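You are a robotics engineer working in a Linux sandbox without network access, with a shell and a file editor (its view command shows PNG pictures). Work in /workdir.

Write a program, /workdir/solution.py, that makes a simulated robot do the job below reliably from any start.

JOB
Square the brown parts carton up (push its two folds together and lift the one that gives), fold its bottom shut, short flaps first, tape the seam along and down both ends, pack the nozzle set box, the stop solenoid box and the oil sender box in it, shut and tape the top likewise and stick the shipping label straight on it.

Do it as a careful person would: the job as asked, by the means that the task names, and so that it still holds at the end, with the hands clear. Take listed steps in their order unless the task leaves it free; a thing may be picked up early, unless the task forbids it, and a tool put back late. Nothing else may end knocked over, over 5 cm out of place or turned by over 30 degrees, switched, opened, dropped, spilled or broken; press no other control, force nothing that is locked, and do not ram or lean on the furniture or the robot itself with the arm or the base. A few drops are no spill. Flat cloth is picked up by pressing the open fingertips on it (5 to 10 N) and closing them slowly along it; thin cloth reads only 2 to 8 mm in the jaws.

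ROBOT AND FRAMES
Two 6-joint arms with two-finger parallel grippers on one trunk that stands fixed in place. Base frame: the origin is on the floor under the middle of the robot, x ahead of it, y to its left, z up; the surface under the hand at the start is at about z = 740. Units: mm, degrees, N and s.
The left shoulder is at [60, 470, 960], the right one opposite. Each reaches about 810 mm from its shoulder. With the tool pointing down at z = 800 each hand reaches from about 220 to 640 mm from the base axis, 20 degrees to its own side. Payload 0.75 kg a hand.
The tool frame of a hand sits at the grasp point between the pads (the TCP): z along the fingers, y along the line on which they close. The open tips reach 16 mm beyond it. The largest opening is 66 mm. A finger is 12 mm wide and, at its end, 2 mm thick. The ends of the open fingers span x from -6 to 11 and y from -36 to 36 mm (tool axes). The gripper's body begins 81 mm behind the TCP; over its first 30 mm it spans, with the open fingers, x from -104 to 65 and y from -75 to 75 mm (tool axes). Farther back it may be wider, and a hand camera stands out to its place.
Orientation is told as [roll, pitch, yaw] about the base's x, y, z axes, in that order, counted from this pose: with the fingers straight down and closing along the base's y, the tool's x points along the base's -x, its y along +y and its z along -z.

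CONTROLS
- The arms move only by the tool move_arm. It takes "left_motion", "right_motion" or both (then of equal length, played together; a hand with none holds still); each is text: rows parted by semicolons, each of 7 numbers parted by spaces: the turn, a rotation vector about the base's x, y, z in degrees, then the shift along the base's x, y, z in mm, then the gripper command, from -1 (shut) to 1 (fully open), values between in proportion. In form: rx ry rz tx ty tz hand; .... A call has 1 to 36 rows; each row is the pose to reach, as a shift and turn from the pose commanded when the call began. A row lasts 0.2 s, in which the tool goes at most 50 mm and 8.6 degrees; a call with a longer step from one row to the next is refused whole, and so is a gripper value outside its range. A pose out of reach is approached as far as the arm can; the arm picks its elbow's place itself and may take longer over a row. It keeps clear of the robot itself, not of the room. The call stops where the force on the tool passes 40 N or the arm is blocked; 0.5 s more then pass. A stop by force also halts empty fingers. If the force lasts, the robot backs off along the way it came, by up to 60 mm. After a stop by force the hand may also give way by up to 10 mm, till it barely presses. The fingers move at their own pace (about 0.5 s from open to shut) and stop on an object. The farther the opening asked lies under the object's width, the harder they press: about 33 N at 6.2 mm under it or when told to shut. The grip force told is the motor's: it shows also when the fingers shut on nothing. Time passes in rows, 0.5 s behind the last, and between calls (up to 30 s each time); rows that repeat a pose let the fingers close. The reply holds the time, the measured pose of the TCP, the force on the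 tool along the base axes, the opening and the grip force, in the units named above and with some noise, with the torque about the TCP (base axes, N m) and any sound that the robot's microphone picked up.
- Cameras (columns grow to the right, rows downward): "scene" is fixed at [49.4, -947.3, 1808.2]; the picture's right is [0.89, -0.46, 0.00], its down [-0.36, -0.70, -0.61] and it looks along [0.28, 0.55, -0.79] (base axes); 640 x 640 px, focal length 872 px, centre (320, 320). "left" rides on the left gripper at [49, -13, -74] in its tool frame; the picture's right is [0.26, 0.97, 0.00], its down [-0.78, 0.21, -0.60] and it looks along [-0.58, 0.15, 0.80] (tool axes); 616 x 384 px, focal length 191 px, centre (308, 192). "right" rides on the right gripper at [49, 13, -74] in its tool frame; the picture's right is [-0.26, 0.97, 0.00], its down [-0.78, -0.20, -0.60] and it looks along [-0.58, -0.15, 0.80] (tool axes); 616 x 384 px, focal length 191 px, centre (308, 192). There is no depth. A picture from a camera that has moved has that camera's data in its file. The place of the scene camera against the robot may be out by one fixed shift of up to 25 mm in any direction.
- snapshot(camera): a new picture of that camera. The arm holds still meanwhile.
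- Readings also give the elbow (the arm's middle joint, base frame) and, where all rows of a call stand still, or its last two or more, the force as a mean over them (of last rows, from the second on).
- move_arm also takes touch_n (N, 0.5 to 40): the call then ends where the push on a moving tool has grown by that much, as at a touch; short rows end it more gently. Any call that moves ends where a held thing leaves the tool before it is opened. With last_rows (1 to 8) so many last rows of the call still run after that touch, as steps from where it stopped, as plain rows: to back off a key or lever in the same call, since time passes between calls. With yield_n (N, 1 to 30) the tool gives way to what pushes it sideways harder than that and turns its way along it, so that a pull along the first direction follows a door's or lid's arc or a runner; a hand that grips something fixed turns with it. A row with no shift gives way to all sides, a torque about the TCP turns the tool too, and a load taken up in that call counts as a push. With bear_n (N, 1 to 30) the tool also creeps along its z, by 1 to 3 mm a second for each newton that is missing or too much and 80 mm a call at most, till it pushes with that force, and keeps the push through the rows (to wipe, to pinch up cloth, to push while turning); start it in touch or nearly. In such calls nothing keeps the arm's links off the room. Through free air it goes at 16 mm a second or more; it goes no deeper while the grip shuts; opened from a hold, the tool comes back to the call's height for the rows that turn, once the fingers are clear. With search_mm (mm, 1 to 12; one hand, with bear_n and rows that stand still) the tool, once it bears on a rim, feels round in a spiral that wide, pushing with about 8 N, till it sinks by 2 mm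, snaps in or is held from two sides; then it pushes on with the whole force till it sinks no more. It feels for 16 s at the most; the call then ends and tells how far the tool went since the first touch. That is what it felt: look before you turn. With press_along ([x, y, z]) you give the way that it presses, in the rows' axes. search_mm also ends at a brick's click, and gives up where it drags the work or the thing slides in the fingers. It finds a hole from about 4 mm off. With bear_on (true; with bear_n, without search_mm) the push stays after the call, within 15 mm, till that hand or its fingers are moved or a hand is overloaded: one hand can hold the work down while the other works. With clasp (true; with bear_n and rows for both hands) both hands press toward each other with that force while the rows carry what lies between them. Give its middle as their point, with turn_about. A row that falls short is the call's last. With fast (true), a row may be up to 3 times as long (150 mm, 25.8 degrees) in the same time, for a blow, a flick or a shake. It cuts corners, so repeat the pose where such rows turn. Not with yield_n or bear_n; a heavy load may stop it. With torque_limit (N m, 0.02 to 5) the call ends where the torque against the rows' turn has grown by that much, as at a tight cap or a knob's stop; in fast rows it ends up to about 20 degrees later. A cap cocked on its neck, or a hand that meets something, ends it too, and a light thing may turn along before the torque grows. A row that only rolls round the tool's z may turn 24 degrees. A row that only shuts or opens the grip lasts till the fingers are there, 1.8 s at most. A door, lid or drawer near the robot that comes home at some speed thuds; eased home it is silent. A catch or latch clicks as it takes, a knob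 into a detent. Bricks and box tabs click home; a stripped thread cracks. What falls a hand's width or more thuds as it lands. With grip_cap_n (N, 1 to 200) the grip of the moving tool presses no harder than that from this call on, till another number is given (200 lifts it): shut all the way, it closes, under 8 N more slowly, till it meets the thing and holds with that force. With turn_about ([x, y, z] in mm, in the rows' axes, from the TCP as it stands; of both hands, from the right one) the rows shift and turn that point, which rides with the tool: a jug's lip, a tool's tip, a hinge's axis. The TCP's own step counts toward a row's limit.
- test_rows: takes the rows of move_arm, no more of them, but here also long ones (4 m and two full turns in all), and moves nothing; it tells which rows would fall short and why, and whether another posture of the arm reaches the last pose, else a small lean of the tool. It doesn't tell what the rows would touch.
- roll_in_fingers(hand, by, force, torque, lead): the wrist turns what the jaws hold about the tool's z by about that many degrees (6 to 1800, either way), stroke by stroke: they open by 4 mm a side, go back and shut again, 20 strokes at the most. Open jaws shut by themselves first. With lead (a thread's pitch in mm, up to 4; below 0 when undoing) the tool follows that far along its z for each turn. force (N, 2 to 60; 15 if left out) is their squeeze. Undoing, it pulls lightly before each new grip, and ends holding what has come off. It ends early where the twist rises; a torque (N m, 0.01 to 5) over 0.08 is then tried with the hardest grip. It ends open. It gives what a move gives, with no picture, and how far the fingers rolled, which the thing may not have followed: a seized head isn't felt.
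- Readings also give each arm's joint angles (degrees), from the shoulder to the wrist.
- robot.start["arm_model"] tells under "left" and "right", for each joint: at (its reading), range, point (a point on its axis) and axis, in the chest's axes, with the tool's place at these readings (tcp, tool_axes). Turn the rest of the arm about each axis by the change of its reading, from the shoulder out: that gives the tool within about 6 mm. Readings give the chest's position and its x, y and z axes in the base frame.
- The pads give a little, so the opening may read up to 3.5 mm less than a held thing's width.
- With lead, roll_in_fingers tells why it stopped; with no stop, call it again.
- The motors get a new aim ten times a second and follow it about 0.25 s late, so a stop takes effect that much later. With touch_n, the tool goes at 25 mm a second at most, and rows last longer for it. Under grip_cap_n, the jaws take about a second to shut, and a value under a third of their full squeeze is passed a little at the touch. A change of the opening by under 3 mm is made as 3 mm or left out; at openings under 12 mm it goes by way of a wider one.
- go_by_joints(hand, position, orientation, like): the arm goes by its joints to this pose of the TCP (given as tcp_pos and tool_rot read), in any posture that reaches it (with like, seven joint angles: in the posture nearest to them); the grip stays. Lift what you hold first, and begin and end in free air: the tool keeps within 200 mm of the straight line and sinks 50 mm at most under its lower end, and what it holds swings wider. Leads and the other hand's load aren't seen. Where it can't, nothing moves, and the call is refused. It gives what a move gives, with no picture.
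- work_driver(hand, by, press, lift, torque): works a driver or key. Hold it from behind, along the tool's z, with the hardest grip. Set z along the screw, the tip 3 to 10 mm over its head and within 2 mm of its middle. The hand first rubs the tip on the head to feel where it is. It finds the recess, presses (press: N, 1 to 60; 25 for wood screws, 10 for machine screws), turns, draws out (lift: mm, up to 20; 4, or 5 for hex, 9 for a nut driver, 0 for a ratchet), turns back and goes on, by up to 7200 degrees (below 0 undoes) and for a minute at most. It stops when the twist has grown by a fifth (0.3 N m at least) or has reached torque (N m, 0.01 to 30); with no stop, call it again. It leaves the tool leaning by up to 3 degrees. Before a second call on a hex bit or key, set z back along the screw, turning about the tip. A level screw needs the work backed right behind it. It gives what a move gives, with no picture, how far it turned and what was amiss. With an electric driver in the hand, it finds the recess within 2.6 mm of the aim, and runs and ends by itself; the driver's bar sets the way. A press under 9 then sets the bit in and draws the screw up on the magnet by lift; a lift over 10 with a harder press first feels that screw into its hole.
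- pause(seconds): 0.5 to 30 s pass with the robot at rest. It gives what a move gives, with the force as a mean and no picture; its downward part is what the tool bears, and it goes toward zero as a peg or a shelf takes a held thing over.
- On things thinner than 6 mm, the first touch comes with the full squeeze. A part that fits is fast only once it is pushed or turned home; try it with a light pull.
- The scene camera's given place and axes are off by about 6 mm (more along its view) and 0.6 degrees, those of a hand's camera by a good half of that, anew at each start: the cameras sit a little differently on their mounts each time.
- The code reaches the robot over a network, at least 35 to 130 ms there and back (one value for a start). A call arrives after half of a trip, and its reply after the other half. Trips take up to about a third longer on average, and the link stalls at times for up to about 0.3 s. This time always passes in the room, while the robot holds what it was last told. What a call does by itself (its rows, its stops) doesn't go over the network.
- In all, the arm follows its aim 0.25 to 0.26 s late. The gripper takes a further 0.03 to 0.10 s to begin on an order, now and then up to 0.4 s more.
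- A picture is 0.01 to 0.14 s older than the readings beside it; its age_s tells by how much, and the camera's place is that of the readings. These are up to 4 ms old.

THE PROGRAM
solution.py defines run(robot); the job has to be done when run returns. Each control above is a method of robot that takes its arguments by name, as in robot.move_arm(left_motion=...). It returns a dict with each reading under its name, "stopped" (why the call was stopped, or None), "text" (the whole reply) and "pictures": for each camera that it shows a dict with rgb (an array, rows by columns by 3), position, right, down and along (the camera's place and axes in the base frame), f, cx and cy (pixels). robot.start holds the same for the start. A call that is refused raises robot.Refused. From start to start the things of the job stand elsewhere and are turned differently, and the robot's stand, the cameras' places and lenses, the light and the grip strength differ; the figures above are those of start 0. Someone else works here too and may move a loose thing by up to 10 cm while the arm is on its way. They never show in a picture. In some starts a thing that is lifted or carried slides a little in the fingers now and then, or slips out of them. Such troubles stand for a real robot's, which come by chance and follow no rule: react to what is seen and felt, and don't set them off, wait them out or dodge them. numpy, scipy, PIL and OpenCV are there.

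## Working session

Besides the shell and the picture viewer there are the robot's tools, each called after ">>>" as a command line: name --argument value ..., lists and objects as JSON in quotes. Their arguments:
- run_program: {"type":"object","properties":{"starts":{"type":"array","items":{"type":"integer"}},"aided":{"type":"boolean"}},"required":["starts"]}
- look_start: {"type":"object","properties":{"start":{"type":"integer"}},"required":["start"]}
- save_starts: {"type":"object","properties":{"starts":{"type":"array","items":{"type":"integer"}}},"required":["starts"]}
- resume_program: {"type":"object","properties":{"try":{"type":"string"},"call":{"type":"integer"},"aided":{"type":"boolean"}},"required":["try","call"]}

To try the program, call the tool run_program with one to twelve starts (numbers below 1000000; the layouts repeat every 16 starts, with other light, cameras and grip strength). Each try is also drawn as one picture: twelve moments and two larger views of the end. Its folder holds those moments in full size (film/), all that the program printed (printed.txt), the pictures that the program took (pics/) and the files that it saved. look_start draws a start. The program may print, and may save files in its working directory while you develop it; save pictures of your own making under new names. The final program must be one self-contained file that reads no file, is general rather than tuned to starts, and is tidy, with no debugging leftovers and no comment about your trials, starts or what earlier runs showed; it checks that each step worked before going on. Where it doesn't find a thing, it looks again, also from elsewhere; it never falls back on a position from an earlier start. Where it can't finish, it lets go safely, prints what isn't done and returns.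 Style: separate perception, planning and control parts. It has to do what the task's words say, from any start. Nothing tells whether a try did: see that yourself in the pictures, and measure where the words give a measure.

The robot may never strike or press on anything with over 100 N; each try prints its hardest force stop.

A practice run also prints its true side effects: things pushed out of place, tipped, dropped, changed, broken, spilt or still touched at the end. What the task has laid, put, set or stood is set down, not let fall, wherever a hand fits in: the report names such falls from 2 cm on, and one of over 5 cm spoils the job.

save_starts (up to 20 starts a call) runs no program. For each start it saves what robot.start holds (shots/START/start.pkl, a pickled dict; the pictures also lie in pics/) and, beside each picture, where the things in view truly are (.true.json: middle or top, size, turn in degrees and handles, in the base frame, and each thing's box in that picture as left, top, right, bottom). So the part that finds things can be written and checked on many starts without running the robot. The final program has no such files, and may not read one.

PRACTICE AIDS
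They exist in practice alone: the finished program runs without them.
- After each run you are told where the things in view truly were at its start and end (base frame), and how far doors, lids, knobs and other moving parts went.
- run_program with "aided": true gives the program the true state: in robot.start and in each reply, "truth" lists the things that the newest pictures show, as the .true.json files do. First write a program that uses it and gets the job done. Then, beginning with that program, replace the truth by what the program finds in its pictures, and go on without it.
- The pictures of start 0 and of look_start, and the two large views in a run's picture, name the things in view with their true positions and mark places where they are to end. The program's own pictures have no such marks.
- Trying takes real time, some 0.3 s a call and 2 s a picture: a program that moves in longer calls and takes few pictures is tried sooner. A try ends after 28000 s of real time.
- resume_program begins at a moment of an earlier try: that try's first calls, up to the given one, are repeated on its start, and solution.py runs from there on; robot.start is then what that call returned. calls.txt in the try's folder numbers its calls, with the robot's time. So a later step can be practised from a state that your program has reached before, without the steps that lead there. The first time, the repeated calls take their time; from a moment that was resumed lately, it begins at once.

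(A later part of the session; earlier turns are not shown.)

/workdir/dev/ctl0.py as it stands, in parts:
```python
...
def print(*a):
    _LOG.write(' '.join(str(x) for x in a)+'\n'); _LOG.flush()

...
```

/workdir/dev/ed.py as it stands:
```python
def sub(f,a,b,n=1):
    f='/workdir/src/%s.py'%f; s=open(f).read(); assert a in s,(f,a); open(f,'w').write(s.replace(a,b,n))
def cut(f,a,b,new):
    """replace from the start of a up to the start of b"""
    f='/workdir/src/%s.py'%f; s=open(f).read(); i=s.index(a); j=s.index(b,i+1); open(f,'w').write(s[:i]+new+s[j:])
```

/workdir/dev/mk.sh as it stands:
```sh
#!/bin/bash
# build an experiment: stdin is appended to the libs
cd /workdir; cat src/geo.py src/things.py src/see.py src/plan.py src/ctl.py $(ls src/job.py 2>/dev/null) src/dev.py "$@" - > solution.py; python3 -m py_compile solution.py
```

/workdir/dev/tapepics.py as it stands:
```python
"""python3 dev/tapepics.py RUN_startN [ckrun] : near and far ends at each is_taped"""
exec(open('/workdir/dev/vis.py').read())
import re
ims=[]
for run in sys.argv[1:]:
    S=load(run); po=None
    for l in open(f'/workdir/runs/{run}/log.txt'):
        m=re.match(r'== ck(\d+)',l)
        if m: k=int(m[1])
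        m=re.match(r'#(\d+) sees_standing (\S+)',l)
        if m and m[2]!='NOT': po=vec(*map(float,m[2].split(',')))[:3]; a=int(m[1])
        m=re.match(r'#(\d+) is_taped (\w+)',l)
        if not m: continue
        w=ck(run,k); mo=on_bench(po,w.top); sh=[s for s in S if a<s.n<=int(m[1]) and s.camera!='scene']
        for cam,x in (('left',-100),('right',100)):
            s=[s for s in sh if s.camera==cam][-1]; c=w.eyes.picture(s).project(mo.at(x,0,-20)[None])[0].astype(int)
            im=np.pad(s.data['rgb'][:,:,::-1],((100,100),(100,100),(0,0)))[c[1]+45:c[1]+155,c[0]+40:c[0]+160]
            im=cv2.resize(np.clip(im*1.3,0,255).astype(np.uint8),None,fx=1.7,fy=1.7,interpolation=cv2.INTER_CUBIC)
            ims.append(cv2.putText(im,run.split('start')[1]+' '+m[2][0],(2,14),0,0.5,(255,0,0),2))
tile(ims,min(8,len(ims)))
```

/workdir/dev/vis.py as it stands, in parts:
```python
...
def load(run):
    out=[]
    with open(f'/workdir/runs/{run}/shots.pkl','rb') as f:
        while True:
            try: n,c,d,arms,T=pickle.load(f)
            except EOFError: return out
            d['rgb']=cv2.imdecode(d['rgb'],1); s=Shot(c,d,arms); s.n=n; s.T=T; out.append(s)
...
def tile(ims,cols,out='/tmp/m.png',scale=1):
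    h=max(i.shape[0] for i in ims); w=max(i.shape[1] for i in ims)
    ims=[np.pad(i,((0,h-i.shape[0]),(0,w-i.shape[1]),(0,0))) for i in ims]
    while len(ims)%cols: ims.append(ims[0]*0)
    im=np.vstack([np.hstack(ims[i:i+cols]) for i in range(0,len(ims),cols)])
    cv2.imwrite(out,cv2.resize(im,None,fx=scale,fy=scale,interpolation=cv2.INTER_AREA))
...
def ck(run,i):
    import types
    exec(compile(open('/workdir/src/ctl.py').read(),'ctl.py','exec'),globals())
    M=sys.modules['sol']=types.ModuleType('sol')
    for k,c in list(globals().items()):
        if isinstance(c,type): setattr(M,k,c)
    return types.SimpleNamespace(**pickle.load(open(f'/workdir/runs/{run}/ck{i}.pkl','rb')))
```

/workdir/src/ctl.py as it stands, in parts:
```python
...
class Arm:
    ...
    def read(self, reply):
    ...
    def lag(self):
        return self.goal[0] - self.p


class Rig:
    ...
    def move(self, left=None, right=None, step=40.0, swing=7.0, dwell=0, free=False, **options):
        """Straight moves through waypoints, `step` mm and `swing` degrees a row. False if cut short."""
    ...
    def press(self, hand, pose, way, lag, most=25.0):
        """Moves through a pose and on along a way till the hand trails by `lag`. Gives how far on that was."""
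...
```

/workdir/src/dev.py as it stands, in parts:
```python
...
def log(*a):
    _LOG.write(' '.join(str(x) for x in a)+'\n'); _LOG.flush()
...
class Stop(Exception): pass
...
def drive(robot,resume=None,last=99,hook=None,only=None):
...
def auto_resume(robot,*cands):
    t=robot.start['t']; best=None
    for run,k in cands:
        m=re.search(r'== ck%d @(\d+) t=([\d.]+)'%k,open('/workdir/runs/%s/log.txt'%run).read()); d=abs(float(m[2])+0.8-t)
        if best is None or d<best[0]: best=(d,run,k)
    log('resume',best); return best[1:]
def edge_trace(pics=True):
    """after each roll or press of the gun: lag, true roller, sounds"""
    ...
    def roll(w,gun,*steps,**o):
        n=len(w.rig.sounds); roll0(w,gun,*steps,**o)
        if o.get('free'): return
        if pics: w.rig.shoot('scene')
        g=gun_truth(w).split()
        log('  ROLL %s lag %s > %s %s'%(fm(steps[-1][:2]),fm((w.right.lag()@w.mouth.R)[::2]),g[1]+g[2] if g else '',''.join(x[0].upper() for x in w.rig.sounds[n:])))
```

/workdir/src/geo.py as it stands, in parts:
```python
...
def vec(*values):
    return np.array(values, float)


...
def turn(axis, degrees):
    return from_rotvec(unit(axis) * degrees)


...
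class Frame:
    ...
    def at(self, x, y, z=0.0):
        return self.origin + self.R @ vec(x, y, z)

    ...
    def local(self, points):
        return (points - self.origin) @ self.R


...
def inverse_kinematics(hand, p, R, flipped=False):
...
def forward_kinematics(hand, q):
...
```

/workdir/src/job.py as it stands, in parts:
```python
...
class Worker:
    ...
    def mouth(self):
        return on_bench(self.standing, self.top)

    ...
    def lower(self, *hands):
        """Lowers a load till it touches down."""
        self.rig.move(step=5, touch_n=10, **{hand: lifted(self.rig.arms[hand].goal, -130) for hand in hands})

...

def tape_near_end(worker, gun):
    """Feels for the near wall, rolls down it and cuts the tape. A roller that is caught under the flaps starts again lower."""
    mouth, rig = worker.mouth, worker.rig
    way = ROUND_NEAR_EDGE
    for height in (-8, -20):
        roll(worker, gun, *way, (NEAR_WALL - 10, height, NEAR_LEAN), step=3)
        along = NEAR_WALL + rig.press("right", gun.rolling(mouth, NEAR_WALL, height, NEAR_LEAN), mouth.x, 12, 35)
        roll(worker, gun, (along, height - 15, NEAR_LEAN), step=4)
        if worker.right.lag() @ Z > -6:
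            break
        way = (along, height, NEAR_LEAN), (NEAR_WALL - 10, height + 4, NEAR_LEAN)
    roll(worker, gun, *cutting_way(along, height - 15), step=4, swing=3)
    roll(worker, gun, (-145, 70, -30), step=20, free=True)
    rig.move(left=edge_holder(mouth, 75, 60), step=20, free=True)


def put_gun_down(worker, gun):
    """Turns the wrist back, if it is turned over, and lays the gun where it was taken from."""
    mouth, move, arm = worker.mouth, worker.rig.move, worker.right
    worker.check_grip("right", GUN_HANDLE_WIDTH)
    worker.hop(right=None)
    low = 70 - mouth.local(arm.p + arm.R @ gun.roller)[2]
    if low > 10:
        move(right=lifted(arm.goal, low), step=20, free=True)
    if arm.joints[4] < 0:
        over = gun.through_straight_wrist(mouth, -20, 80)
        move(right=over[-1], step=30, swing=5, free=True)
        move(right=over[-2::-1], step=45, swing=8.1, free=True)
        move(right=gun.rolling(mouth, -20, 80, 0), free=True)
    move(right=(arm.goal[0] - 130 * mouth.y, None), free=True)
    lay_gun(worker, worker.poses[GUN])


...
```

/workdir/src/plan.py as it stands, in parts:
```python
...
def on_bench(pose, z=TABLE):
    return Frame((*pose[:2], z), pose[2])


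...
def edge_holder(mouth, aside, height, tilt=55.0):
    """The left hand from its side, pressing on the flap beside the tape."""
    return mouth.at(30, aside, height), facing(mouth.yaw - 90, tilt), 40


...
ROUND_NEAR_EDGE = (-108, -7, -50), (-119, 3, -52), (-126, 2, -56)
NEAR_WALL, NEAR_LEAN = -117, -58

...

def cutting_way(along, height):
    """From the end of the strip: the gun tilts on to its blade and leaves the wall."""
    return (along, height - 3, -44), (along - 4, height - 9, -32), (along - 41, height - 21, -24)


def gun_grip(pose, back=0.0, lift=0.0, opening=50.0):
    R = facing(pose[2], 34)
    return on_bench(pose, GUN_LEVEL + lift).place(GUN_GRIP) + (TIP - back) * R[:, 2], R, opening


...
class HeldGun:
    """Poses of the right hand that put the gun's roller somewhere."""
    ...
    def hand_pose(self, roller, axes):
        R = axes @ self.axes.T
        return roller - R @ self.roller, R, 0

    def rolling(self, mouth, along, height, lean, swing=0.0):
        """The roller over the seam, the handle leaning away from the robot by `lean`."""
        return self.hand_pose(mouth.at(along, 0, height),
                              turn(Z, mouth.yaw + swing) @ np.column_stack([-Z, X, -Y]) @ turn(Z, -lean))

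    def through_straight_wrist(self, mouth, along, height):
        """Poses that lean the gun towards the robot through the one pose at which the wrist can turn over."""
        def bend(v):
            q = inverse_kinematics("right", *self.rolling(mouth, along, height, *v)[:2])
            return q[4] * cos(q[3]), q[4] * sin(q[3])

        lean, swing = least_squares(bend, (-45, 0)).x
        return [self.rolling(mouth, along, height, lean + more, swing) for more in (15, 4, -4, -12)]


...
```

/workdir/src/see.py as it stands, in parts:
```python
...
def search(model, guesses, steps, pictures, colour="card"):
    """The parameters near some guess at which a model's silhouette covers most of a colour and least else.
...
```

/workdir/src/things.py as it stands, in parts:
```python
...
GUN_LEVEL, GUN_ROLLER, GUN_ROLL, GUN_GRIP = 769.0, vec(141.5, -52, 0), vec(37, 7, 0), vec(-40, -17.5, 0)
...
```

```bash
cd /workdir; python3 dev/tapepics.py 132_start35 2>&1 | tail -3; awk '/== ck14/,0' runs/122_start35/log.txt | grep -v "locate\|glance" | cut -c1-150 | head -30
```

```text
== ck14 @391 t=648.0 tape_seam
#416 find_held_gun 4,-3,6,-0,-1,-2 
#420 press l lag14 depth14 F20
  SND#422 ['heard: rip, snap, rip, snap, rip']
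  SND#423 ['heard: rip, rip, rip']
#427 press l lag14 depth14 F16
  SND#431 ['heard: rip, rip, rip, rip, rip']
  SND#432 ['heard: rip']
  SND#433 ['heard: snap']
#453 sees_standing 361,-70,-18,84,85,89,117 true 367,-66,-17 b90 f90 l90 r90 w87
#477 find_held_gun 5,-2,5,-0,-3,-2 
#481 press l lag14 depth14 F16
  SND#483 ['heard: rip, snap, rip, snap, rip']
  SND#484 ['heard: rip, rip, rip']
#488 press l lag14 depth14 F18
  SND#492 ['heard: rip, rip, rip, rip, rip']
  SND#493 ['heard: rip']
  SND#494 ['heard: snap']
#514 sees_standing 361,-72,-19,84,93,89,117 true 368,-68,-17 b90 f90 l90 r90 w87
#537 find_held_gun 1,-3,6,-1,3,-2 
#541 press l lag14 depth14 F18
  SND#543 ['heard: rip, snap, rip, snap, rip']
  SND#544 ['heard: rip, rip, rip']
#548 press l lag14 depth14 F16
  SND#552 ['heard: rip, rip, rip, rip, rip']
  SND#553 ['heard: rip']
  SND#554 ['heard: snap']
#574 sees_standing 362,-73,-19,84,85,89,118 true 370,-70,-17 b90 f90 l90 r90 w88
#599 find_held_gun 1,-3,6,-1,3,-2 
#603 press l lag14 depth14 F17
```

View /tmp/m.png

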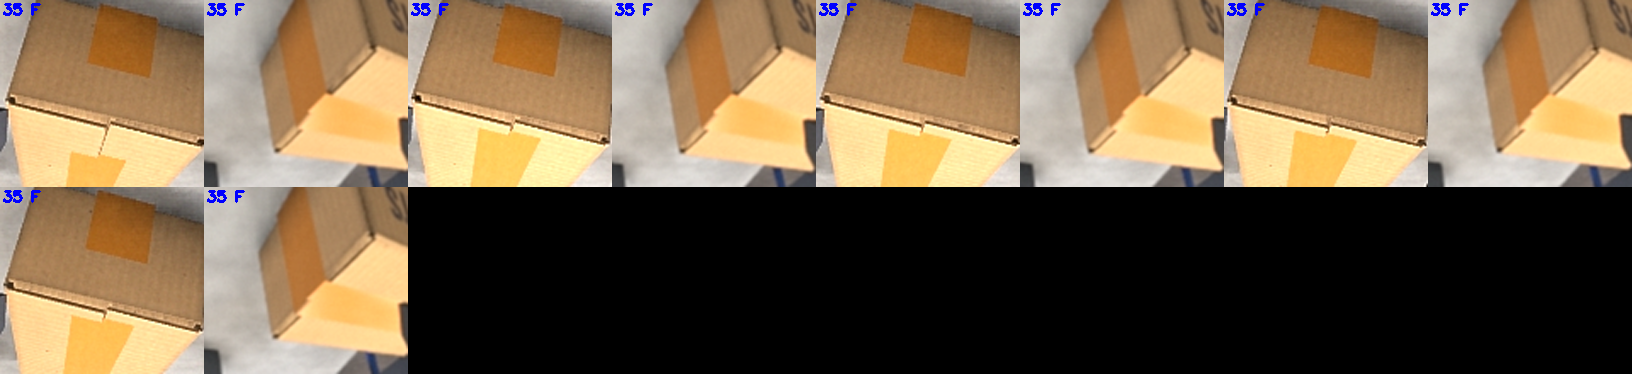

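```bash
cd /workdir; cat dev/vis.py; python3 - <<'EOF'
exec(open('/workdir/dev/vis.py').read())
S=load('127_start35'); sh=[s for s in S if s.camera!='scene'][-6:]
print([(s.n,s.camera) for s in sh])
tile([s.data['rgb'][:,:,::-1].copy() for s in sh],2)
EOF
```

```text
import pickle,json,glob,sys,time,os
for _n in ('geo','things','see','plan'): exec(compile(open('/workdir/src/%s.py'%_n).read(),_n+'.py','exec'))
np.set_printoptions(precision=1,suppress=True,linewidth=170)
def load(run):
    out=[]
    with open(f'/workdir/runs/{run}/shots.pkl','rb') as f:
        while True:
            try: n,c,d,arms,T=pickle.load(f)
            except EOFError: return out
            d['rgb']=cv2.imdecode(d['rgb'],1); s=Shot(c,d,arms); s.n=n; s.T=T; out.append(s)
def alltruth(S):
    T={}
    for s in S: T.update(s.T)
    return T
def draw(P,parts,err=None,scale=1,hid=True,im=None,col=None):
    if im is None:
        im=cv2.resize(P.rgb[:,:,::-1].clip(0,255).astype(np.uint8),None,fx=scale,fy=scale,interpolation=cv2.INTER_CUBIC)
        if hid:
            cs,_=cv2.findContours(P.hidden,cv2.RETR_LIST,cv2.CHAIN_APPROX_SIMPLE); cv2.drawContours(im,[(c*scale).astype(np.int32) for c in cs],-1,(255,0,255),1)
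    if parts:
        a,b,bl,pts,nr,cols=outline_samples(P,parts,err,3)
        for c in set(cols):
            k=cols==c; off,seen=edge_offsets(P,c,pts[k],nr[k],3)
            for p,o,s in zip(pts[k],off,seen):
                if np.abs(p).max()<3000: cv2.circle(im,tuple(pixel((p+.5)*scale-.5).tolist()),10,col or ((0,255,0) if abs(o)<2.5 else (0,0,255) if s else (255,128,0)),-1,cv2.LINE_AA,4)
    return im
def tile(ims,cols,out='/tmp/m.png',scale=1):
    h=max(i.shape[0] for i in ims); w=max(i.shape[1] for i in ims)
    ims=[np.pad(i,((0,h-i.shape[0]),(0,w-i.shape[1]),(0,0))) for i in ims]
    while len(ims)%cols: ims.append(ims[0]*0)
    im=np.vstack([np.hstack(ims[i:i+cols]) for i in range(0,len(ims),cols)])
    cv2.imwrite(out,cv2.resize(im,None,fx=scale,fy=scale,interpolation=cv2.INTER_AREA))
pv=lambda t:vec(*t['centre'][:2],t['yaw'])
def ck(run,i):
    import types
    exec(compile(open('/workdir/src/ctl.py').read(),'ctl.py','exec'),globals())
    M=sys.modules['sol']=types.ModuleType('sol')
    for k,c in list(globals().items()):
        if isinstance(c,type): setattr(M,k,c)
    return types.SimpleNamespace(**pickle.load(open(f'/workdir/runs/{run}/ck{i}.pkl','rb')))
[(457, 'right'), (458, 'left'), (467, 'right'), (468, 'left'), (475, 'right'), (476, 'left')]
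```

View /tmp/m.png

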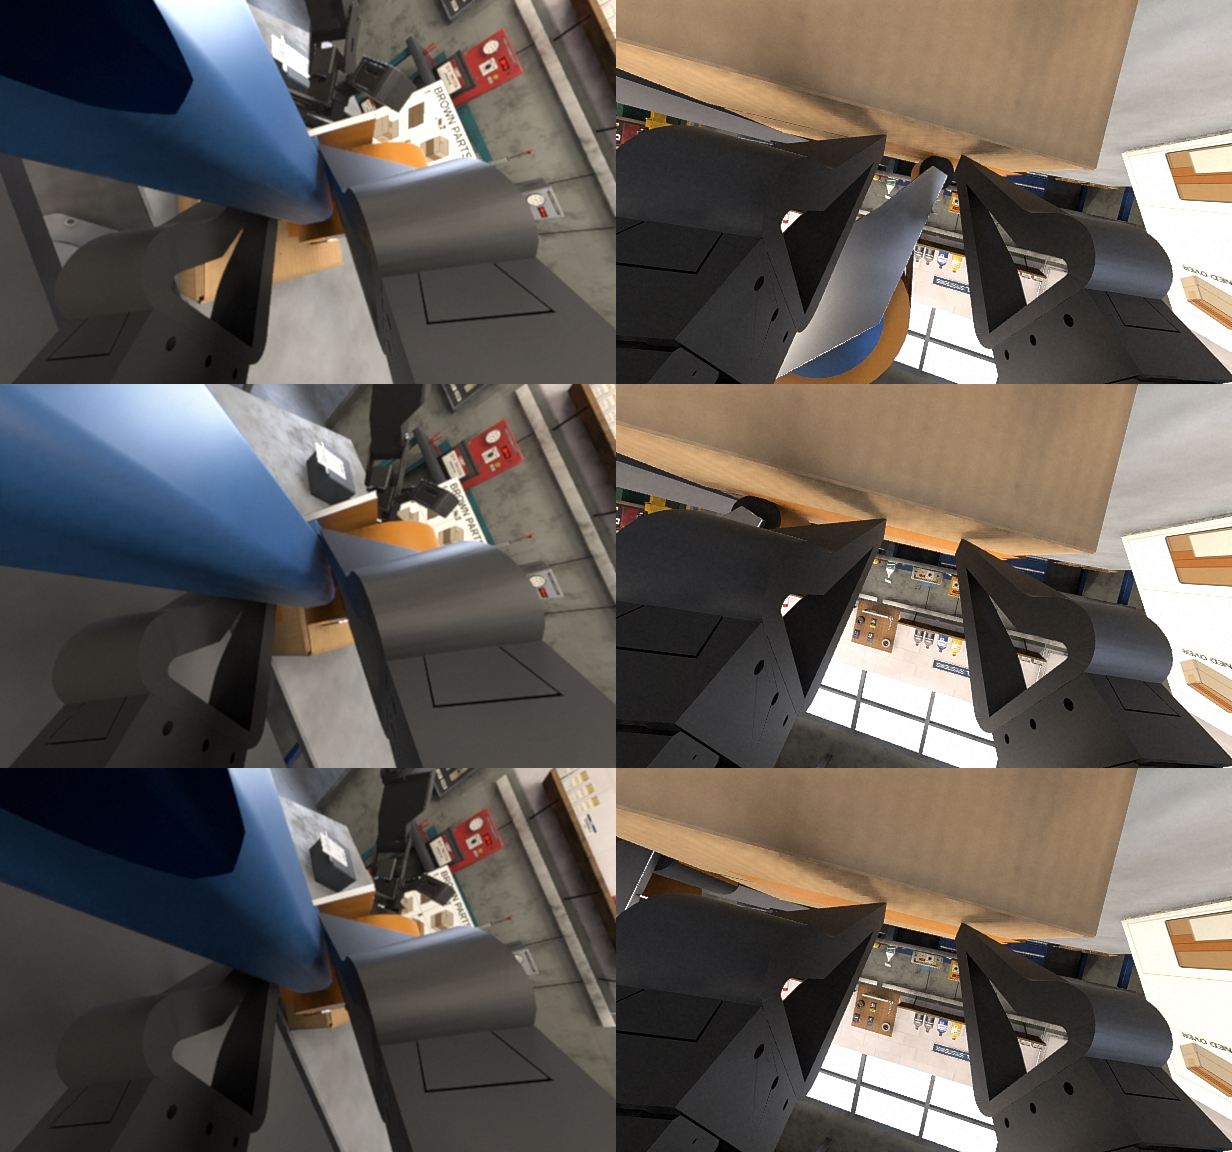

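```bash
cd /workdir; python3 - <<'EOF'
exec(open('/workdir/dev/ed.py').read())
sub('plan','''        """The roller over the seam, the handle leaning away from the robot by `lean`."""
        return self.hand_pose(mouth.at(along, 0, height),
''','''        """The roller over the seam, the handle leaning away from the robot by `lean`.

        Leant the other way, the gun's weight twists the wrist and takes the roller to the right."""
        return self.hand_pose(mouth.at(along, np.interp(lean, (-45, 0), (WRIST_TWIST, 0)), height),
''')
sub('plan','NEAR_WALL, NEAR_LEAN = -117, -58','NEAR_WALL, NEAR_LEAN, WRIST_TWIST = -117, -58, 9')
EOF
dev/mk.sh <<'EOF'
def run(robot):
    edge_trace()
    global attempts
    a0=attempts
    attempts=lambda f,c=3: a0(f,1 if c==5 else c)
    drive(robot,resume=auto_resume(robot,('122_start45',5),('122_start37',5),('122_start35',14),('111_start30',5),('122_start45',14)),last=5 if robot.start['t']<600 else 14)
EOF
```

```text
(no output)
```

>>> resume_program --try "122_start35" --call 391 --aided true

```text
start 35: the program ran to its end; ended at 779 s after 78 calls; force stops 0; side effects: none; picture: runs/133_start35/film.png
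truly, at the start (base frame, mm): brown parts carton middle [437.0, -37.0, 742.0], turned -67.0 degrees; nozzle set box middle [332.0, 293.0, 756.0], turned 116.0 degrees; brown parts carton inside top [396.0, -55.0, 813.0], turned -67.0 degrees; stop solenoid box middle [436.0, 280.0, 762.0], turned -118.0 degrees; oil sender box middle [577.0, 84.0, 760.0], turned 177.0 degrees; shipping label middle [570.0, 246.0, 815.0], turned -113.0 degrees; brown parts carton left bottom flap middle [349.0, -43.0, 748.0], turned to 0.0 degrees (shut 90.0, open 0.0); brown parts carton front bottom flap middle [357.0, -72.0, 742.0], turned to 0.0 degrees (shut 90.0, open 0.0); brown parts carton back bottom flap middle [413.0, -200.0, 751.0], turned to 0.0 degrees (shut 90.0, open 0.0); brown parts carton left wall middle [425.0, -10.0, 748.0], turned to 2.0 degrees (shut 90.0, open 0.0); brown parts carton back wall middle [492.0, -166.0, 751.0], turned to 178.0 degrees (shut 90.0, open 0.0); brown parts carton left top flap middle [500.0, 23.0, 748.0], turned to 0.0 degrees (shut 90.0, open 0.0); brown parts carton front top flap middle [516.0, -3.0, 742.0], turned to 0.0 degrees (shut 90.0, open 0.0); brown parts carton back top flap middle [571.0, -131.0, 751.0], turned to 0.0 degrees (shut 90.0, open 0.0); blue tape gun middle [439.0, -383.0, 769.0], turned -1.0 degrees; label feeder middle [601.0, 233.0, 777.0], turned -113.0 degrees
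truly, at the end (base frame, mm): brown parts carton middle [388.0, 2.0, 792.0], turned -20.0 degrees; shipping label middle [570.0, 246.0, 815.0], turned -113.0 degrees; brown parts carton right top flap middle [429.0, -90.0, 839.0], turned to 90.0 degrees (shut 90.0, open 0.0); brown parts carton back top flap middle [358.0, -101.0, 843.0], turned to 90.2 degrees (shut 90.0, open 0.0); brown parts carton right wall middle [463.0, -101.0, 792.0], turned to 87.3 degrees (shut 90.0, open 0.0); brown parts carton back wall middle [345.0, -135.0, 792.0], turned to 92.7 degrees (shut 90.0, open 0.0); brown parts carton front top flap middle [376.0, -31.0, 843.0], turned to 90.3 degrees (shut 90.0, open 0.0); blue tape gun middle [459.0, -383.0, 769.0], turned -6.0 degrees; brown parts carton left top flap middle [305.0, -43.0, 839.0], turned to 90.0 degrees (shut 90.0, open 0.0); brown parts carton left wall middle [271.0, -32.0, 792.0], turned to 87.3 degrees (shut 90.0, open 0.0); leaflet middle [799.0, -112.0, 873.0], turned -94.0 degrees
truly, parts that move: brown parts carton left bottom flap turns from 90 (shut) to 0 (open) degrees: 0 at the start, 0 to 0 on the way, 0 at the end; brown parts carton front bottom flap turns from 90 (shut) to 0 (open) degrees: 0 at the start, 0 to 90 on the way, 90 at the end; brown parts carton back bottom flap turns from 90 (shut) to 0 (open) degrees: 0 at the start, 0 to 90 on the way, 90 at the end; brown parts carton left wall turns from 90 (shut) to 0 (open) degrees: 2 at the start, 2 to 87.3 on the way, 87.3 at the end; brown parts carton back wall turns from 90 (shut) to 0 (open) degrees: 178 at the start, 92.7 to 178 on the way, 92.7 at the end; brown parts carton left top flap turns from 90 (shut) to 0 (open) degrees: 0 at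 the start, 0 to 90 on the way, 90 at the end; brown parts carton front top flap turns from 90 (shut) to 0 (open) degrees: 0 at the start, 0 to 90.4 on the way, 90.3 at the end; brown parts carton back top flap turns from 90 (shut) to 0 (open) degrees: 0 at the start, 0 to 90.3 on the way, 90.2 at the end
```

```bash
cd /workdir; for r in 133_start35; do cut -c1-160 runs/$r/log.txt | tail -n +5; done
```

```text
#416 find_held_gun 2,-4,7,-1,3,-2 
#420 press l lag14 depth14 F21
  SND#422 rip, snap, rip, snap, rip
  ROLL 78,-12 lag -9,3 > 120,-1,-27l1 RSRSR
  SND#424 rip, rip
  ROLL 65,-3 lag -2,-18 > 62,2,12l3 RR
  SND#426 rip
  ROLL 25,-3 lag -2,-18 > 21,1,13l4 R
#430 press l lag14 depth14 F18
  SND#434 rip, rip, rip, rip, rip
  ROLL -92,-19 lag -3,-11 > -59,4,10l-59 RRRRR
  SND#436 rip
  ROLL -127,-8 lag -1,-0 > -118,3,-14l-56 R
  SND#438 rip
#440 press r lag12 depth20 F11
  ROLL -97,-23 lag 10,-0 > -112,7,-42l-51 
  SND#443 rip, snap
  ROLL -138,-44 lag -1,6 > -145,-4,-60l-18 RS
#464 sees_standing 360,-69,-18,114,85,119,117 true 366,-66,-17 b90 f90 l90 r90 w87
#469 is_taped True 
== ck15 @469 t=779.0 stick_label
```

```bash
cd /workdir; cat > dev/rolly.py <<'EOF'
exec(open('/workdir/dev/vis.py').read())
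import re
for run,ckr,k in [a.split(':') for a in sys.argv[1:]]:
    w=ck(ckr,int(k)); S=load(run); L=open(f'/workdir/runs/{run}/log.txt').read()
    m=re.search(r'#(\d+) find_held_gun (\S+)',L); n0=int(m[1]); gun=HeldGun(vec(*map(float,m[2].split(','))))
    mo=on_bench(w.standing,w.top); off=w.rig.arms['right'].offsets; out=[]
    for s in S:
        g=s.T.get('blue tape gun')
        if s.camera!='scene' or s.n<=n0 or not g or 'handles' not in g or g['centre'][2]<850: continue
        q=s.arms['right'][0]+off; p,R=forward_kinematics('right',q); rd=mo.local(p+R@gun.roller)
        c=mo.local(vec(*g['centre'])); d=mo.local(vec(*g['handles'][0]))-c
        lean=math.degrees(math.atan2(d[0],d[2]))+10.66; side=math.degrees(math.asin(d[1]/94.6))
        G=turn(X,-side)@np.column_stack([-Z,X,-Y])@turn(Z,-lean); tr=c+G@GUN_ROLLER
        if lean<-30: out.append('  read %s true %s c_y %.0f lean %.0f side %.1f q %s'%(rd.round(),tr.round(),c[1],lean,side,q.round()))
    print(run); print('\n'.join(out[:int(os.environ.get('N',3))]))
EOF
python3 dev/rolly.py 132_start35:122_start35:14 133_start35:122_start35:14 130_start45:122_start45:5 131_start37:122_start37:5; N=14 python3 dev/rolly.py 127_start35:122_start35:14
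```

```text
132_start35
  read [-82.   6.  -0.] true [-57.  -7.  11.] c_y -4 lean -60 side 1.5 q [ 97.  10. 117.  92. -51.  62.]
  read [-128.    1.   -6.] true [-122.  -19.  -14.] c_y -9 lean -56 side 4.5 q [105.  18. 110.  95. -62.  62.]
  read [-106.    4.  -24.] true [-113.  -21.  -42.] c_y -10 lean -49 side 4.9 q [102.  17. 116.  90. -58.  68.]
133_start35
  read [-80.  14.  -2.] true [-59.   4.  10.] c_y 5 lean -59 side 0.9 q [ 96.  12. 114.  93. -51.  60.]
  read [-125.    8.   -8.] true [-118.    3.  -14.] c_y 3 lean -56 side -0.1 q [105.  20. 108.  96. -62.  60.]
  read [-109.   12.  -26.] true [-112.    7.  -42.] c_y 4 lean -51 side -1.2 q [102.  19. 113.  91. -58.  66.]
130_start45
  read [-83.   4.  -4.] true [-67.  -9.   8.] c_y -8 lean -60 side 0.7 q [ 98.   8. 106. 102. -56.  45.]
  read [-126.    1.   -9.] true [-125.  -13.  -13.] c_y -10 lean -58 side 1.5 q [106.  17. 100. 101. -66.  46.]
  read [-90.   5. -26.] true [-121.  -20.  -58.] c_y -13 lean -44 side 2.9 q [101.  13. 107.  96. -60.  52.]
131_start37
  read [-85.   1.  -5.] true [-71.   2.  10.] c_y -1 lean -59 side -1.4 q [ 97.  12. 100. 105. -59.  44.]
  read [-129.   -3.  -11.] true [-137.   -7.  -20.] c_y -6 lean -54 side 0.7 q [105.  21.  93. 104. -68.  44.]
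  read [-88.  -1. -26.] true [-118.   -9.  -54.] c_y -6 lean -44 side 1.0 q [100.  17. 101. 100. -62.  50.]
127_start35
  read [33.  0. 23.] true [31. -9. 12.] c_y -5 lean -51 side 1.9 q [ 80.   4. 122.  81. -40.  61.]
  read [40.  4.  9.] true [50. -4. 10.] c_y -2 lean -55 side 0.7 q [ 76.   4. 123.  77. -35.  64.]
  read [25.  2.  8.] true [36. -7. 11.] c_y -4 lean -55 side 1.5 q [ 79.   5. 123.  81. -37.  63.]
  read [7. 3. 4.] true [24. -5. 11.] c_y -3 lean -58 side 1.1 q [ 83.   6. 122.  82. -40.  64.]
  read [-18.   3.  -1.] true [ 2. -5. 11.] c_y -3 lean -60 side 0.9 q [ 87.   8. 121.  84. -44.  64.]
  read [-82.   3.  -1.] true [-61.  -6.   9.] c_y -4 lean -59 side 0.9 q [ 97.  11. 117.  92. -51.  62.]
  read [-103.    0.    2.] true [-83.  -8.  11.] c_y -5 lean -57 side 1.3 q [ 99.  11. 114.  96. -53.  60.]
  read [-119.   -3.    3.] true [-116.  -19.   -4.] c_y -9 lean -50 side 4.2 q [102.  12. 112.  98. -56.  59.]
  read [-126.   -3.    2.] true [-122.  -16.   -5.] c_y -8 lean -54 side 3.6 q [104.  16. 110.  97. -60.  60.]
  read [-127.   -3.   -4.] true [-123.  -16.  -11.] c_y -9 lean -56 side 3.4 q [105.  18. 110.  96. -62.  61.]
  read [-116.   -3.   -9.] true [-112.  -18.  -16.] c_y -9 lean -56 side 4.0 q [104.  18. 112.  94. -60.  62.]
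  read [-107.   -0.  -13.] true [-113.  -15.  -29.] c_y -9 lean -51 side 2.8 q [102.  17. 114.  91. -58.  65.]
  read [-106.    1.  -23.] true [-113.  -15.  -41.] c_y -8 lean -50 side 2.8 q [102.  18. 115.  89. -58.  67.]
  read [-103.   -3.  -30.] true [-115.  -16.  -45.] c_y -8 lean -36 side 3.1 q [ 94.   9. 118.  96. -44.  65.]
```

```bash
cd /workdir; grep -A2 "ROLL -127" runs/130_start45/log.txt | head -4; python3 - <<'EOF'
exec(open('/workdir/dev/ed.py').read())
sub('plan','def rolling(self, mouth, along, height, lean, swing=0.0):','def rolling(self, mouth, along, height, lean, aside=0.0, swing=0.0):')
sub('plan','mouth.at(along, np.interp(lean, (-45, 0), (WRIST_TWIST, 0)), height),','mouth.at(along, aside + np.interp(lean, (-45, 0), (WRIST_TWIST, 0)), height),')
sub('plan','''            q = inverse_kinematics("right", *self.rolling(mouth, along, height, *v)[:2])''','''            q = inverse_kinematics("right", *self.rolling(mouth, along, height, v[0], swing=v[1])[:2])''')
sub('plan','lean + more, swing) for','lean + more, swing=swing) for')
cut('plan','def cutting_way','def gun_grip','''def cutting_way(along, height, aside):
    """From the end of the strip: the gun tilts on to its blade and leaves the wall."""
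    return (along, height - 3, -44, aside), (along - 4, height - 9, -32, aside), (along - 41, height - 21, -24, aside)


''')
cut('job','def tape_near_end','def put_gun_down','''def tape_near_end(worker, gun):
    """Feels for the near wall, rolls down it and cuts the tape.

    A roller that is caught under the flaps starts again lower; one whose tape isn't heard to run, further aside."""
    mouth, rig = worker.mouth, worker.rig
    way, height, asides = ROUND_NEAR_EDGE, -8, [0, 11, -11]
    while True:
        aside, heard = asides[0], len(rig.sounds)
        roll(worker, gun, *way, (NEAR_WALL - 10, height, NEAR_LEAN, aside), step=3)
        heard = len(rig.sounds)
        along = NEAR_WALL + rig.press("right", gun.rolling(mouth, NEAR_WALL, height, NEAR_LEAN, aside), mouth.x, 12, 30)
        roll(worker, gun, (along, height - 15, NEAR_LEAN, aside), step=4)
        way = (along, height, NEAR_LEAN, aside), (NEAR_WALL - 10, height + 4, NEAR_LEAN, aside)
        if worker.right.lag() @ Z < -6 and height > -20:
            height = -20
        elif "rip" not in rig.sounds[heard:] and len(asides) > 1:
            del asides[0]
        else:
            break
    roll(worker, gun, *cutting_way(along, height - 15, aside), step=4, swing=3)
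    roll(worker, gun, (-145, 70, -30), step=20, free=True)
    rig.move(left=edge_holder(mouth, 75, 60), step=20, free=True)


''')
sub('job','        aside, heard = asides[0], len(rig.sounds)\n','        aside = asides[0]\n')
EOF
dev/mk.sh <<'EOF'
def run(robot):
    edge_trace()
    global attempts, WRIST_TWIST
    a0=attempts; WRIST_TWIST=0
    attempts=lambda f,c=3: a0(f,1 if c==5 else c)
    drive(robot,resume=auto_resume(robot,('122_start45',5),('122_start37',5),('122_start35',14),('111_start30',5),('122_start45',14)),last=5 if robot.start['t']<600 else 14)
EOF
```

```text
  ROLL -127,-8 lag -1,1 > -125,-13,-13l-58 R
  SND#201 rip
  SND#202 rip
```

>>> resume_program --try "122_start35" --call 391 --aided true

```text
start 35: the program ran to its end; ended at 808 s after 100 calls; force stops 0; side effects: none; picture: runs/134_start35/film.png
truly, at the start (base frame, mm): brown parts carton middle [437.0, -37.0, 742.0], turned -67.0 degrees; nozzle set box middle [332.0, 293.0, 756.0], turned 116.0 degrees; brown parts carton inside top [396.0, -55.0, 813.0], turned -67.0 degrees; stop solenoid box middle [436.0, 280.0, 762.0], turned -118.0 degrees; oil sender box middle [577.0, 84.0, 760.0], turned 177.0 degrees; shipping label middle [570.0, 246.0, 815.0], turned -113.0 degrees; brown parts carton left bottom flap middle [349.0, -43.0, 748.0], turned to 0.0 degrees (shut 90.0, open 0.0); brown parts carton front bottom flap middle [357.0, -72.0, 742.0], turned to 0.0 degrees (shut 90.0, open 0.0); brown parts carton back bottom flap middle [413.0, -200.0, 751.0], turned to 0.0 degrees (shut 90.0, open 0.0); brown parts carton left wall middle [425.0, -10.0, 748.0], turned to 2.0 degrees (shut 90.0, open 0.0); brown parts carton back wall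 middle [492.0, -166.0, 751.0], turned to 178.0 degrees (shut 90.0, open 0.0); brown parts carton left top flap middle [500.0, 23.0, 748.0], turned to 0.0 degrees (shut 90.0, open 0.0); brown parts carton front top flap middle [516.0, -3.0, 742.0], turned to 0.0 degrees (shut 90.0, open 0.0); brown parts carton back top flap middle [571.0, -131.0, 751.0], turned to 0.0 degrees (shut 90.0, open 0.0); blue tape gun middle [439.0, -383.0, 769.0], turned -1.0 degrees; label feeder middle [601.0, 233.0, 777.0], turned -113.0 degrees
truly, at the end (base frame, mm): brown parts carton middle [388.0, 3.0, 792.0], turned -20.0 degrees; shipping label middle [570.0, 246.0, 815.0], turned -113.0 degrees; brown parts carton left top flap middle [305.0, -42.0, 839.0], turned to 90.0 degrees (shut 90.0, open 0.0); brown parts carton left wall middle [271.0, -32.0, 792.0], turned to 87.3 degrees (shut 90.0, open 0.0); brown parts carton right top flap middle [429.0, -90.0, 839.0], turned to 90.0 degrees (shut 90.0, open 0.0); brown parts carton right wall middle [463.0, -101.0, 792.0], turned to 87.3 degrees (shut 90.0, open 0.0); brown parts carton front top flap middle [376.0, -31.0, 843.0], turned to 90.3 degrees (shut 90.0, open 0.0); brown parts carton back top flap middle [358.0, -101.0, 843.0], turned to 90.0 degrees (shut 90.0, open 0.0); blue tape gun middle [460.0, -385.0, 769.0], turned -6.0 degrees; brown parts carton back wall middle [346.0, -135.0, 792.0], turned to 92.7 degrees (shut 90.0, open 0.0); leaflet middle [799.0, -112.0, 873.0], turned -94.0 degrees
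truly, parts that move: brown parts carton left bottom flap turns from 90 (shut) to 0 (open) degrees: 0 at the start, 0 to 0 on the way, 0 at the end; brown parts carton front bottom flap turns from 90 (shut) to 0 (open) degrees: 0 at the start, 0 to 90 on the way, 90 at the end; brown parts carton back bottom flap turns from 90 (shut) to 0 (open) degrees: 0 at the start, 0 to 90 on the way, 90 at the end; brown parts carton left wall turns from 90 (shut) to 0 (open) degrees: 2 at the start, 2 to 87.3 on the way, 87.3 at the end; brown parts carton back wall turns from 90 (shut) to 0 (open) degrees: 178 at the start, 92.7 to 178 on the way, 92.7 at the end; brown parts carton left top flap turns from 90 (shut) to 0 (open) degrees: 0 at the start, 0 to 90 on the way, 90 at the end; brown parts carton front top flap turns from 90 (shut) to 0 (open) degrees: 0 at the start, 0 to 90.4 on the way, 90.3 at the end; brown parts carton back top flap turns from 90 (shut) to 0 (open) degrees: 0 at the start, 0 to 90.3 on the way, 90 at the end
```

```bash
cd /workdir; for r in 134_start35; do cut -c1-160 runs/$r/log.txt | tail -n +14; done
```

```text
  SND#433 rip, rip, rip, rip, rip
  ROLL -92,-19 lag -3,-11 > -56,-6,11l-60 RRRRR
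  ROLL -127,-8 lag -0,-2 > -121,-15,-14l-56 
#442 press r lag12 depth26 F11
  ROLL -91,-23 lag 9,-2 > -112,-19,-42l-49 
  ROLL -127,-8 lag -1,0 > -137,-8,-30l-49 
#449 press r lag12 depth30 F9
  ROLL -87,-23 lag 9,-1 > -114,-13,-48l-47 
  ROLL -127,-8 lag -1,3 > -139,-37,-34l-48 
#456 press r lag12 depth33 F10
  ROLL -84,-23 lag 8,-1 > -115,-40,-50l-45 
  SND#459 snap
  ROLL -125,-44 lag -1,3 > -136,-21,-58l-17 S
#480 sees_standing 360,-68,-18,84,93,89,118 true 367,-66,-17 b90 f90 l90 r90 w87
#491 is_taped False 
UNFINISHED the tape doesn't cover the seam and both ends
```

```bash
cd /workdir; python3 - <<'EOF'
s=open('dev/rolly.py').read()
s=s.replace("side %.1f q %s'%(rd.round(),tr.round(),c[1],lean,side,q.round())","side %.1f yaw %.0f tilt %.0f axis %s'%(rd.round(),tr.round(),c[1],lean,side,g['yaw']-mo.yaw,g['tilt'],(np.degrees((R@gun.axes)[:,2]@mo.R)).round())")
open('dev/rolly.py','w').write(s)
EOF
N=7 python3 dev/rolly.py 134_start35:122_start35:14;  python3 dev/rolly.py 133_start35:122_start35:14 130_start45:122_start45:5 131_start37:122_start37:5; python3 - <<'EOF'
exec(open('/workdir/dev/vis.py').read())
S=load('134_start35'); print([s.T['blue tape gun'] for s in S if 'blue tape gun' in s.T and s.n>440][0])
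ims=[]
for run,ns in (('134_start35',(444,451)),('133_start35',(442,))):
    S=load(run)
    for n in ns:
        s=[s for s in S if s.n>=n and s.camera=='scene'][0]; print(s.n)
        ims.append(cv2.resize(s.data['rgb'][130:350,20:240,::-1],None,fx=2.4,fy=2.4,interpolation=cv2.INTER_CUBIC))
tile(ims,3)
EOF
```

```text
134_start35
  read [-81.   4.  -2.] true [-56.  -6.  11.] c_y -4 lean -60 side 1.3 yaw -1 tilt 89 axis [  1. -57.   0.]
  read [-127.   -0.   -7.] true [-121.  -15.  -14.] c_y -8 lean -56 side 3.2 yaw -4 tilt 89 axis [ -1. -57.  -0.]
  read [-104.    2.  -24.] true [-112.  -19.  -42.] c_y -9 lean -49 side 4.4 yaw -5 tilt 89 axis [  0. -57.  -1.]
  read [-125.   10.   -8.] true [-137.   -8.  -30.] c_y 2 lean -49 side 4.4 yaw -6 tilt 88 axis [ -1. -57.  -0.]
  read [-99.  14. -25.] true [-114.  -13.  -48.] c_y 0 lean -47 side 5.5 yaw -7 tilt 89 axis [  0. -57.  -1.]
  read [-124.  -14.   -9.] true [-139.  -37.  -34.] c_y -22 lean -48 side 6.5 yaw -8 tilt 88 axis [ -1. -57.   1.]
  read [-95.  -9. -26.] true [-115.  -40.  -50.] c_y -23 lean -45 side 7.1 yaw -9 tilt 89 axis [  0. -57.  -1.]
133_start35
  read [-80.  14.  -2.] true [-59.   4.  10.] c_y 5 lean -59 side 0.9 yaw -1 tilt 90 axis [  1. -57.  -0.]
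  read [-125.    8.   -8.] true [-118.    3.  -14.] c_y 3 lean -56 side -0.1 yaw -0 tilt 91 axis [ -1. -57.  -0.]
  read [-109.   12.  -26.] true [-112.    7.  -42.] c_y 4 lean -51 side -1.2 yaw 2 tilt 91 axis [  1. -57.  -1.]
130_start45
  read [-83.   4.  -4.] true [-67.  -9.   8.] c_y -8 lean -60 side 0.7 yaw -1 tilt 89 axis [  1. -57.  -0.]
  read [-126.    1.   -9.] true [-125.  -13.  -13.] c_y -10 lean -58 side 1.5 yaw -1 tilt 90 axis [ -0. -57.  -0.]
  read [-90.   5. -26.] true [-121.  -20.  -58.] c_y -13 lean -44 side 2.9 yaw -3 tilt 94 axis [  0. -57.  -1.]
131_start37
  read [-85.   1.  -5.] true [-71.   2.  10.] c_y -1 lean -59 side -1.4 yaw 1 tilt 90 axis [  1. -57.   0.]
  read [-129.   -3.  -11.] true [-137.   -7.  -20.] c_y -6 lean -54 side 0.7 yaw -1 tilt 91 axis [ -0. -57.   1.]
  read [-88.  -1. -26.] true [-118.   -9.  -54.] c_y -6 lean -44 side 1.0 yaw -1 tilt 92 axis [  0. -57.  -0.]
{'name': 'blue tape gun', 'centre': [182.0, -18.0, 934.0], 'size': [307.0, 125.0, 58.0], 'yaw': -24.0, 'tilt': 89, 'foot_top_z': [785.0, 1082.0], 'handles': [[107.0, 15.0, 982.0]], 'n': 444}
444
451
442
```

View /tmp/m.png

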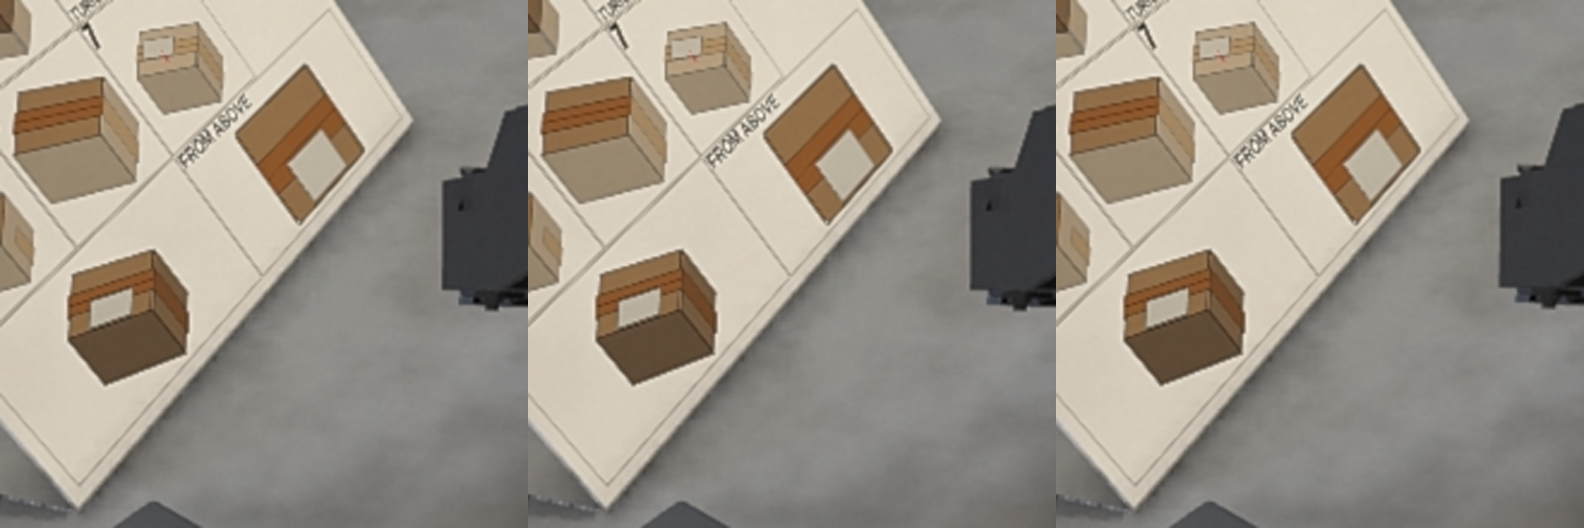

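```bash
cd /workdir; python3 - <<'EOF'
exec(open('/workdir/dev/ed.py').read())
sub('plan','def rolling(self, mouth, along, height, lean, aside=0.0, swing=0.0):','def rolling(self, mouth, along, height, lean, swing=0.0):')
sub('plan','mouth.at(along, aside + np.interp(','mouth.at(along, np.interp(')
sub('plan','v[0], swing=v[1])','*v)')
sub('plan','lean + more, swing=swing) for','lean + more, swing) for')
cut('plan','def cutting_way','def gun_grip','''def cutting_way(along, height, swing):
    """From the end of the strip: the gun tilts on to its blade and leaves the wall."""
    return (along, height - 3, -44, swing), (along - 4, height - 9, -32, swing), (along - 41, height - 21, -24)


''')
cut('job','def tape_near_end','def put_gun_down','''def tape_near_end(worker, gun):
    """Feels for the near wall, rolls down it and cuts the tape.

    A roller that is caught under the flaps starts again lower. One whose tape isn't heard to run stands askew."""
    mouth, rig = worker.mouth, worker.rig
    way, height, swings = ROUND_NEAR_EDGE, -8, [0, 7, -7]
    while True:
        swing = swings[0]
        roll(worker, gun, *way, (NEAR_WALL - 10, height, NEAR_LEAN, swing), step=3)
        heard = len(rig.sounds)
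        along = NEAR_WALL + rig.press("right", gun.rolling(mouth, NEAR_WALL, height, NEAR_LEAN, swing), mouth.x, 12, 30)
        roll(worker, gun, (along, height - 15, NEAR_LEAN, swing), step=4)
        way = (along, height, NEAR_LEAN, swing), (NEAR_WALL - 10, height + 4, NEAR_LEAN, swing)
        if worker.right.lag() @ Z < -6 and height > -20:
            height -= 12
        elif "rip" not in rig.sounds[heard:] and len(swings) > 1:
            height, swings = 4, swings[1:]
        else:
            break
    roll(worker, gun, *cutting_way(along, height - 15, swing), step=4, swing=3)
    roll(worker, gun, (-145, 70, -30), step=20, free=True)
    rig.move(left=edge_holder(mouth, 75, 60), step=20, free=True)


''')
EOF
dev/mk.sh <<'EOF'
def run(robot):
    edge_trace()
    global attempts, WRIST_TWIST
    a0=attempts; WRIST_TWIST=0
    attempts=lambda f,c=3: a0(f,1 if c==5 else c)
    drive(robot,resume=auto_resume(robot,('122_start45',5),('122_start37',5),('122_start35',14),('111_start30',5),('122_start45',14)),last=5 if robot.start['t']<600 else 14)
EOF
```

```text
(no output)
```

>>> resume_program --try "122_start35" --call 391 --aided true

```text
start 35: the program ran to its end; ended at 810 s after 100 calls; force stops 0; side effects: none; picture: runs/135_start35/film.png
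truly, at the start (base frame, mm): brown parts carton middle [437.0, -37.0, 742.0], turned -67.0 degrees; nozzle set box middle [332.0, 293.0, 756.0], turned 116.0 degrees; brown parts carton inside top [396.0, -55.0, 813.0], turned -67.0 degrees; stop solenoid box middle [436.0, 280.0, 762.0], turned -118.0 degrees; oil sender box middle [577.0, 84.0, 760.0], turned 177.0 degrees; shipping label middle [570.0, 246.0, 815.0], turned -113.0 degrees; brown parts carton left bottom flap middle [349.0, -43.0, 748.0], turned to 0.0 degrees (shut 90.0, open 0.0); brown parts carton front bottom flap middle [357.0, -72.0, 742.0], turned to 0.0 degrees (shut 90.0, open 0.0); brown parts carton back bottom flap middle [413.0, -200.0, 751.0], turned to 0.0 degrees (shut 90.0, open 0.0); brown parts carton left wall middle [425.0, -10.0, 748.0], turned to 2.0 degrees (shut 90.0, open 0.0); brown parts carton back wall middle [492.0, -166.0, 751.0], turned to 178.0 degrees (shut 90.0, open 0.0); brown parts carton left top flap middle [500.0, 23.0, 748.0], turned to 0.0 degrees (shut 90.0, open 0.0); brown parts carton front top flap middle [516.0, -3.0, 742.0], turned to 0.0 degrees (shut 90.0, open 0.0); brown parts carton back top flap middle [571.0, -131.0, 751.0], turned to 0.0 degrees (shut 90.0, open 0.0); blue tape gun middle [439.0, -383.0, 769.0], turned -1.0 degrees; label feeder middle [601.0, 233.0, 777.0], turned -113.0 degrees
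truly, at the end (base frame, mm): brown parts carton middle [388.0, 2.0, 792.0], turned -20.0 degrees; shipping label middle [570.0, 246.0, 815.0], turned -113.0 degrees; brown parts carton left top flap middle [305.0, -43.0, 839.0], turned to 90.0 degrees (shut 90.0, open 0.0); brown parts carton left wall middle [271.0, -32.0, 792.0], turned to 87.3 degrees (shut 90.0, open 0.0); brown parts carton right top flap middle [429.0, -90.0, 839.0], turned to 90.0 degrees (shut 90.0, open 0.0); brown parts carton right wall middle [463.0, -101.0, 792.0], turned to 87.3 degrees (shut 90.0, open 0.0); brown parts carton front top flap middle [376.0, -32.0, 843.0], turned to 90.3 degrees (shut 90.0, open 0.0); blue tape gun middle [460.0, -382.0, 769.0], turned -6.0 degrees; brown parts carton back top flap middle [358.0, -102.0, 843.0], turned to 90.0 degrees (shut 90.0, open 0.0); brown parts carton back wall middle [346.0, -135.0, 792.0], turned to 92.7 degrees (shut 90.0, open 0.0); leaflet middle [799.0, -112.0, 873.0], turned -94.0 degrees
truly, parts that move: brown parts carton left bottom flap turns from 90 (shut) to 0 (open) degrees: 0 at the start, 0 to 0 on the way, 0 at the end; brown parts carton front bottom flap turns from 90 (shut) to 0 (open) degrees: 0 at the start, 0 to 90 on the way, 90 at the end; brown parts carton back bottom flap turns from 90 (shut) to 0 (open) degrees: 0 at the start, 0 to 90 on the way, 90 at the end; brown parts carton left wall turns from 90 (shut) to 0 (open) degrees: 2 at the start, 2 to 87.3 on the way, 87.3 at the end; brown parts carton back wall turns from 90 (shut) to 0 (open) degrees: 178 at the start, 92.7 to 178 on the way, 92.7 at the end; brown parts carton left top flap turns from 90 (shut) to 0 (open) degrees: 0 at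 the start, 0 to 90 on the way, 90 at the end; brown parts carton front top flap turns from 90 (shut) to 0 (open) degrees: 0 at the start, 0 to 90.4 on the way, 90.3 at the end; brown parts carton back top flap turns from 90 (shut) to 0 (open) degrees: 0 at the start, 0 to 90.3 on the way, 90 at the end
```

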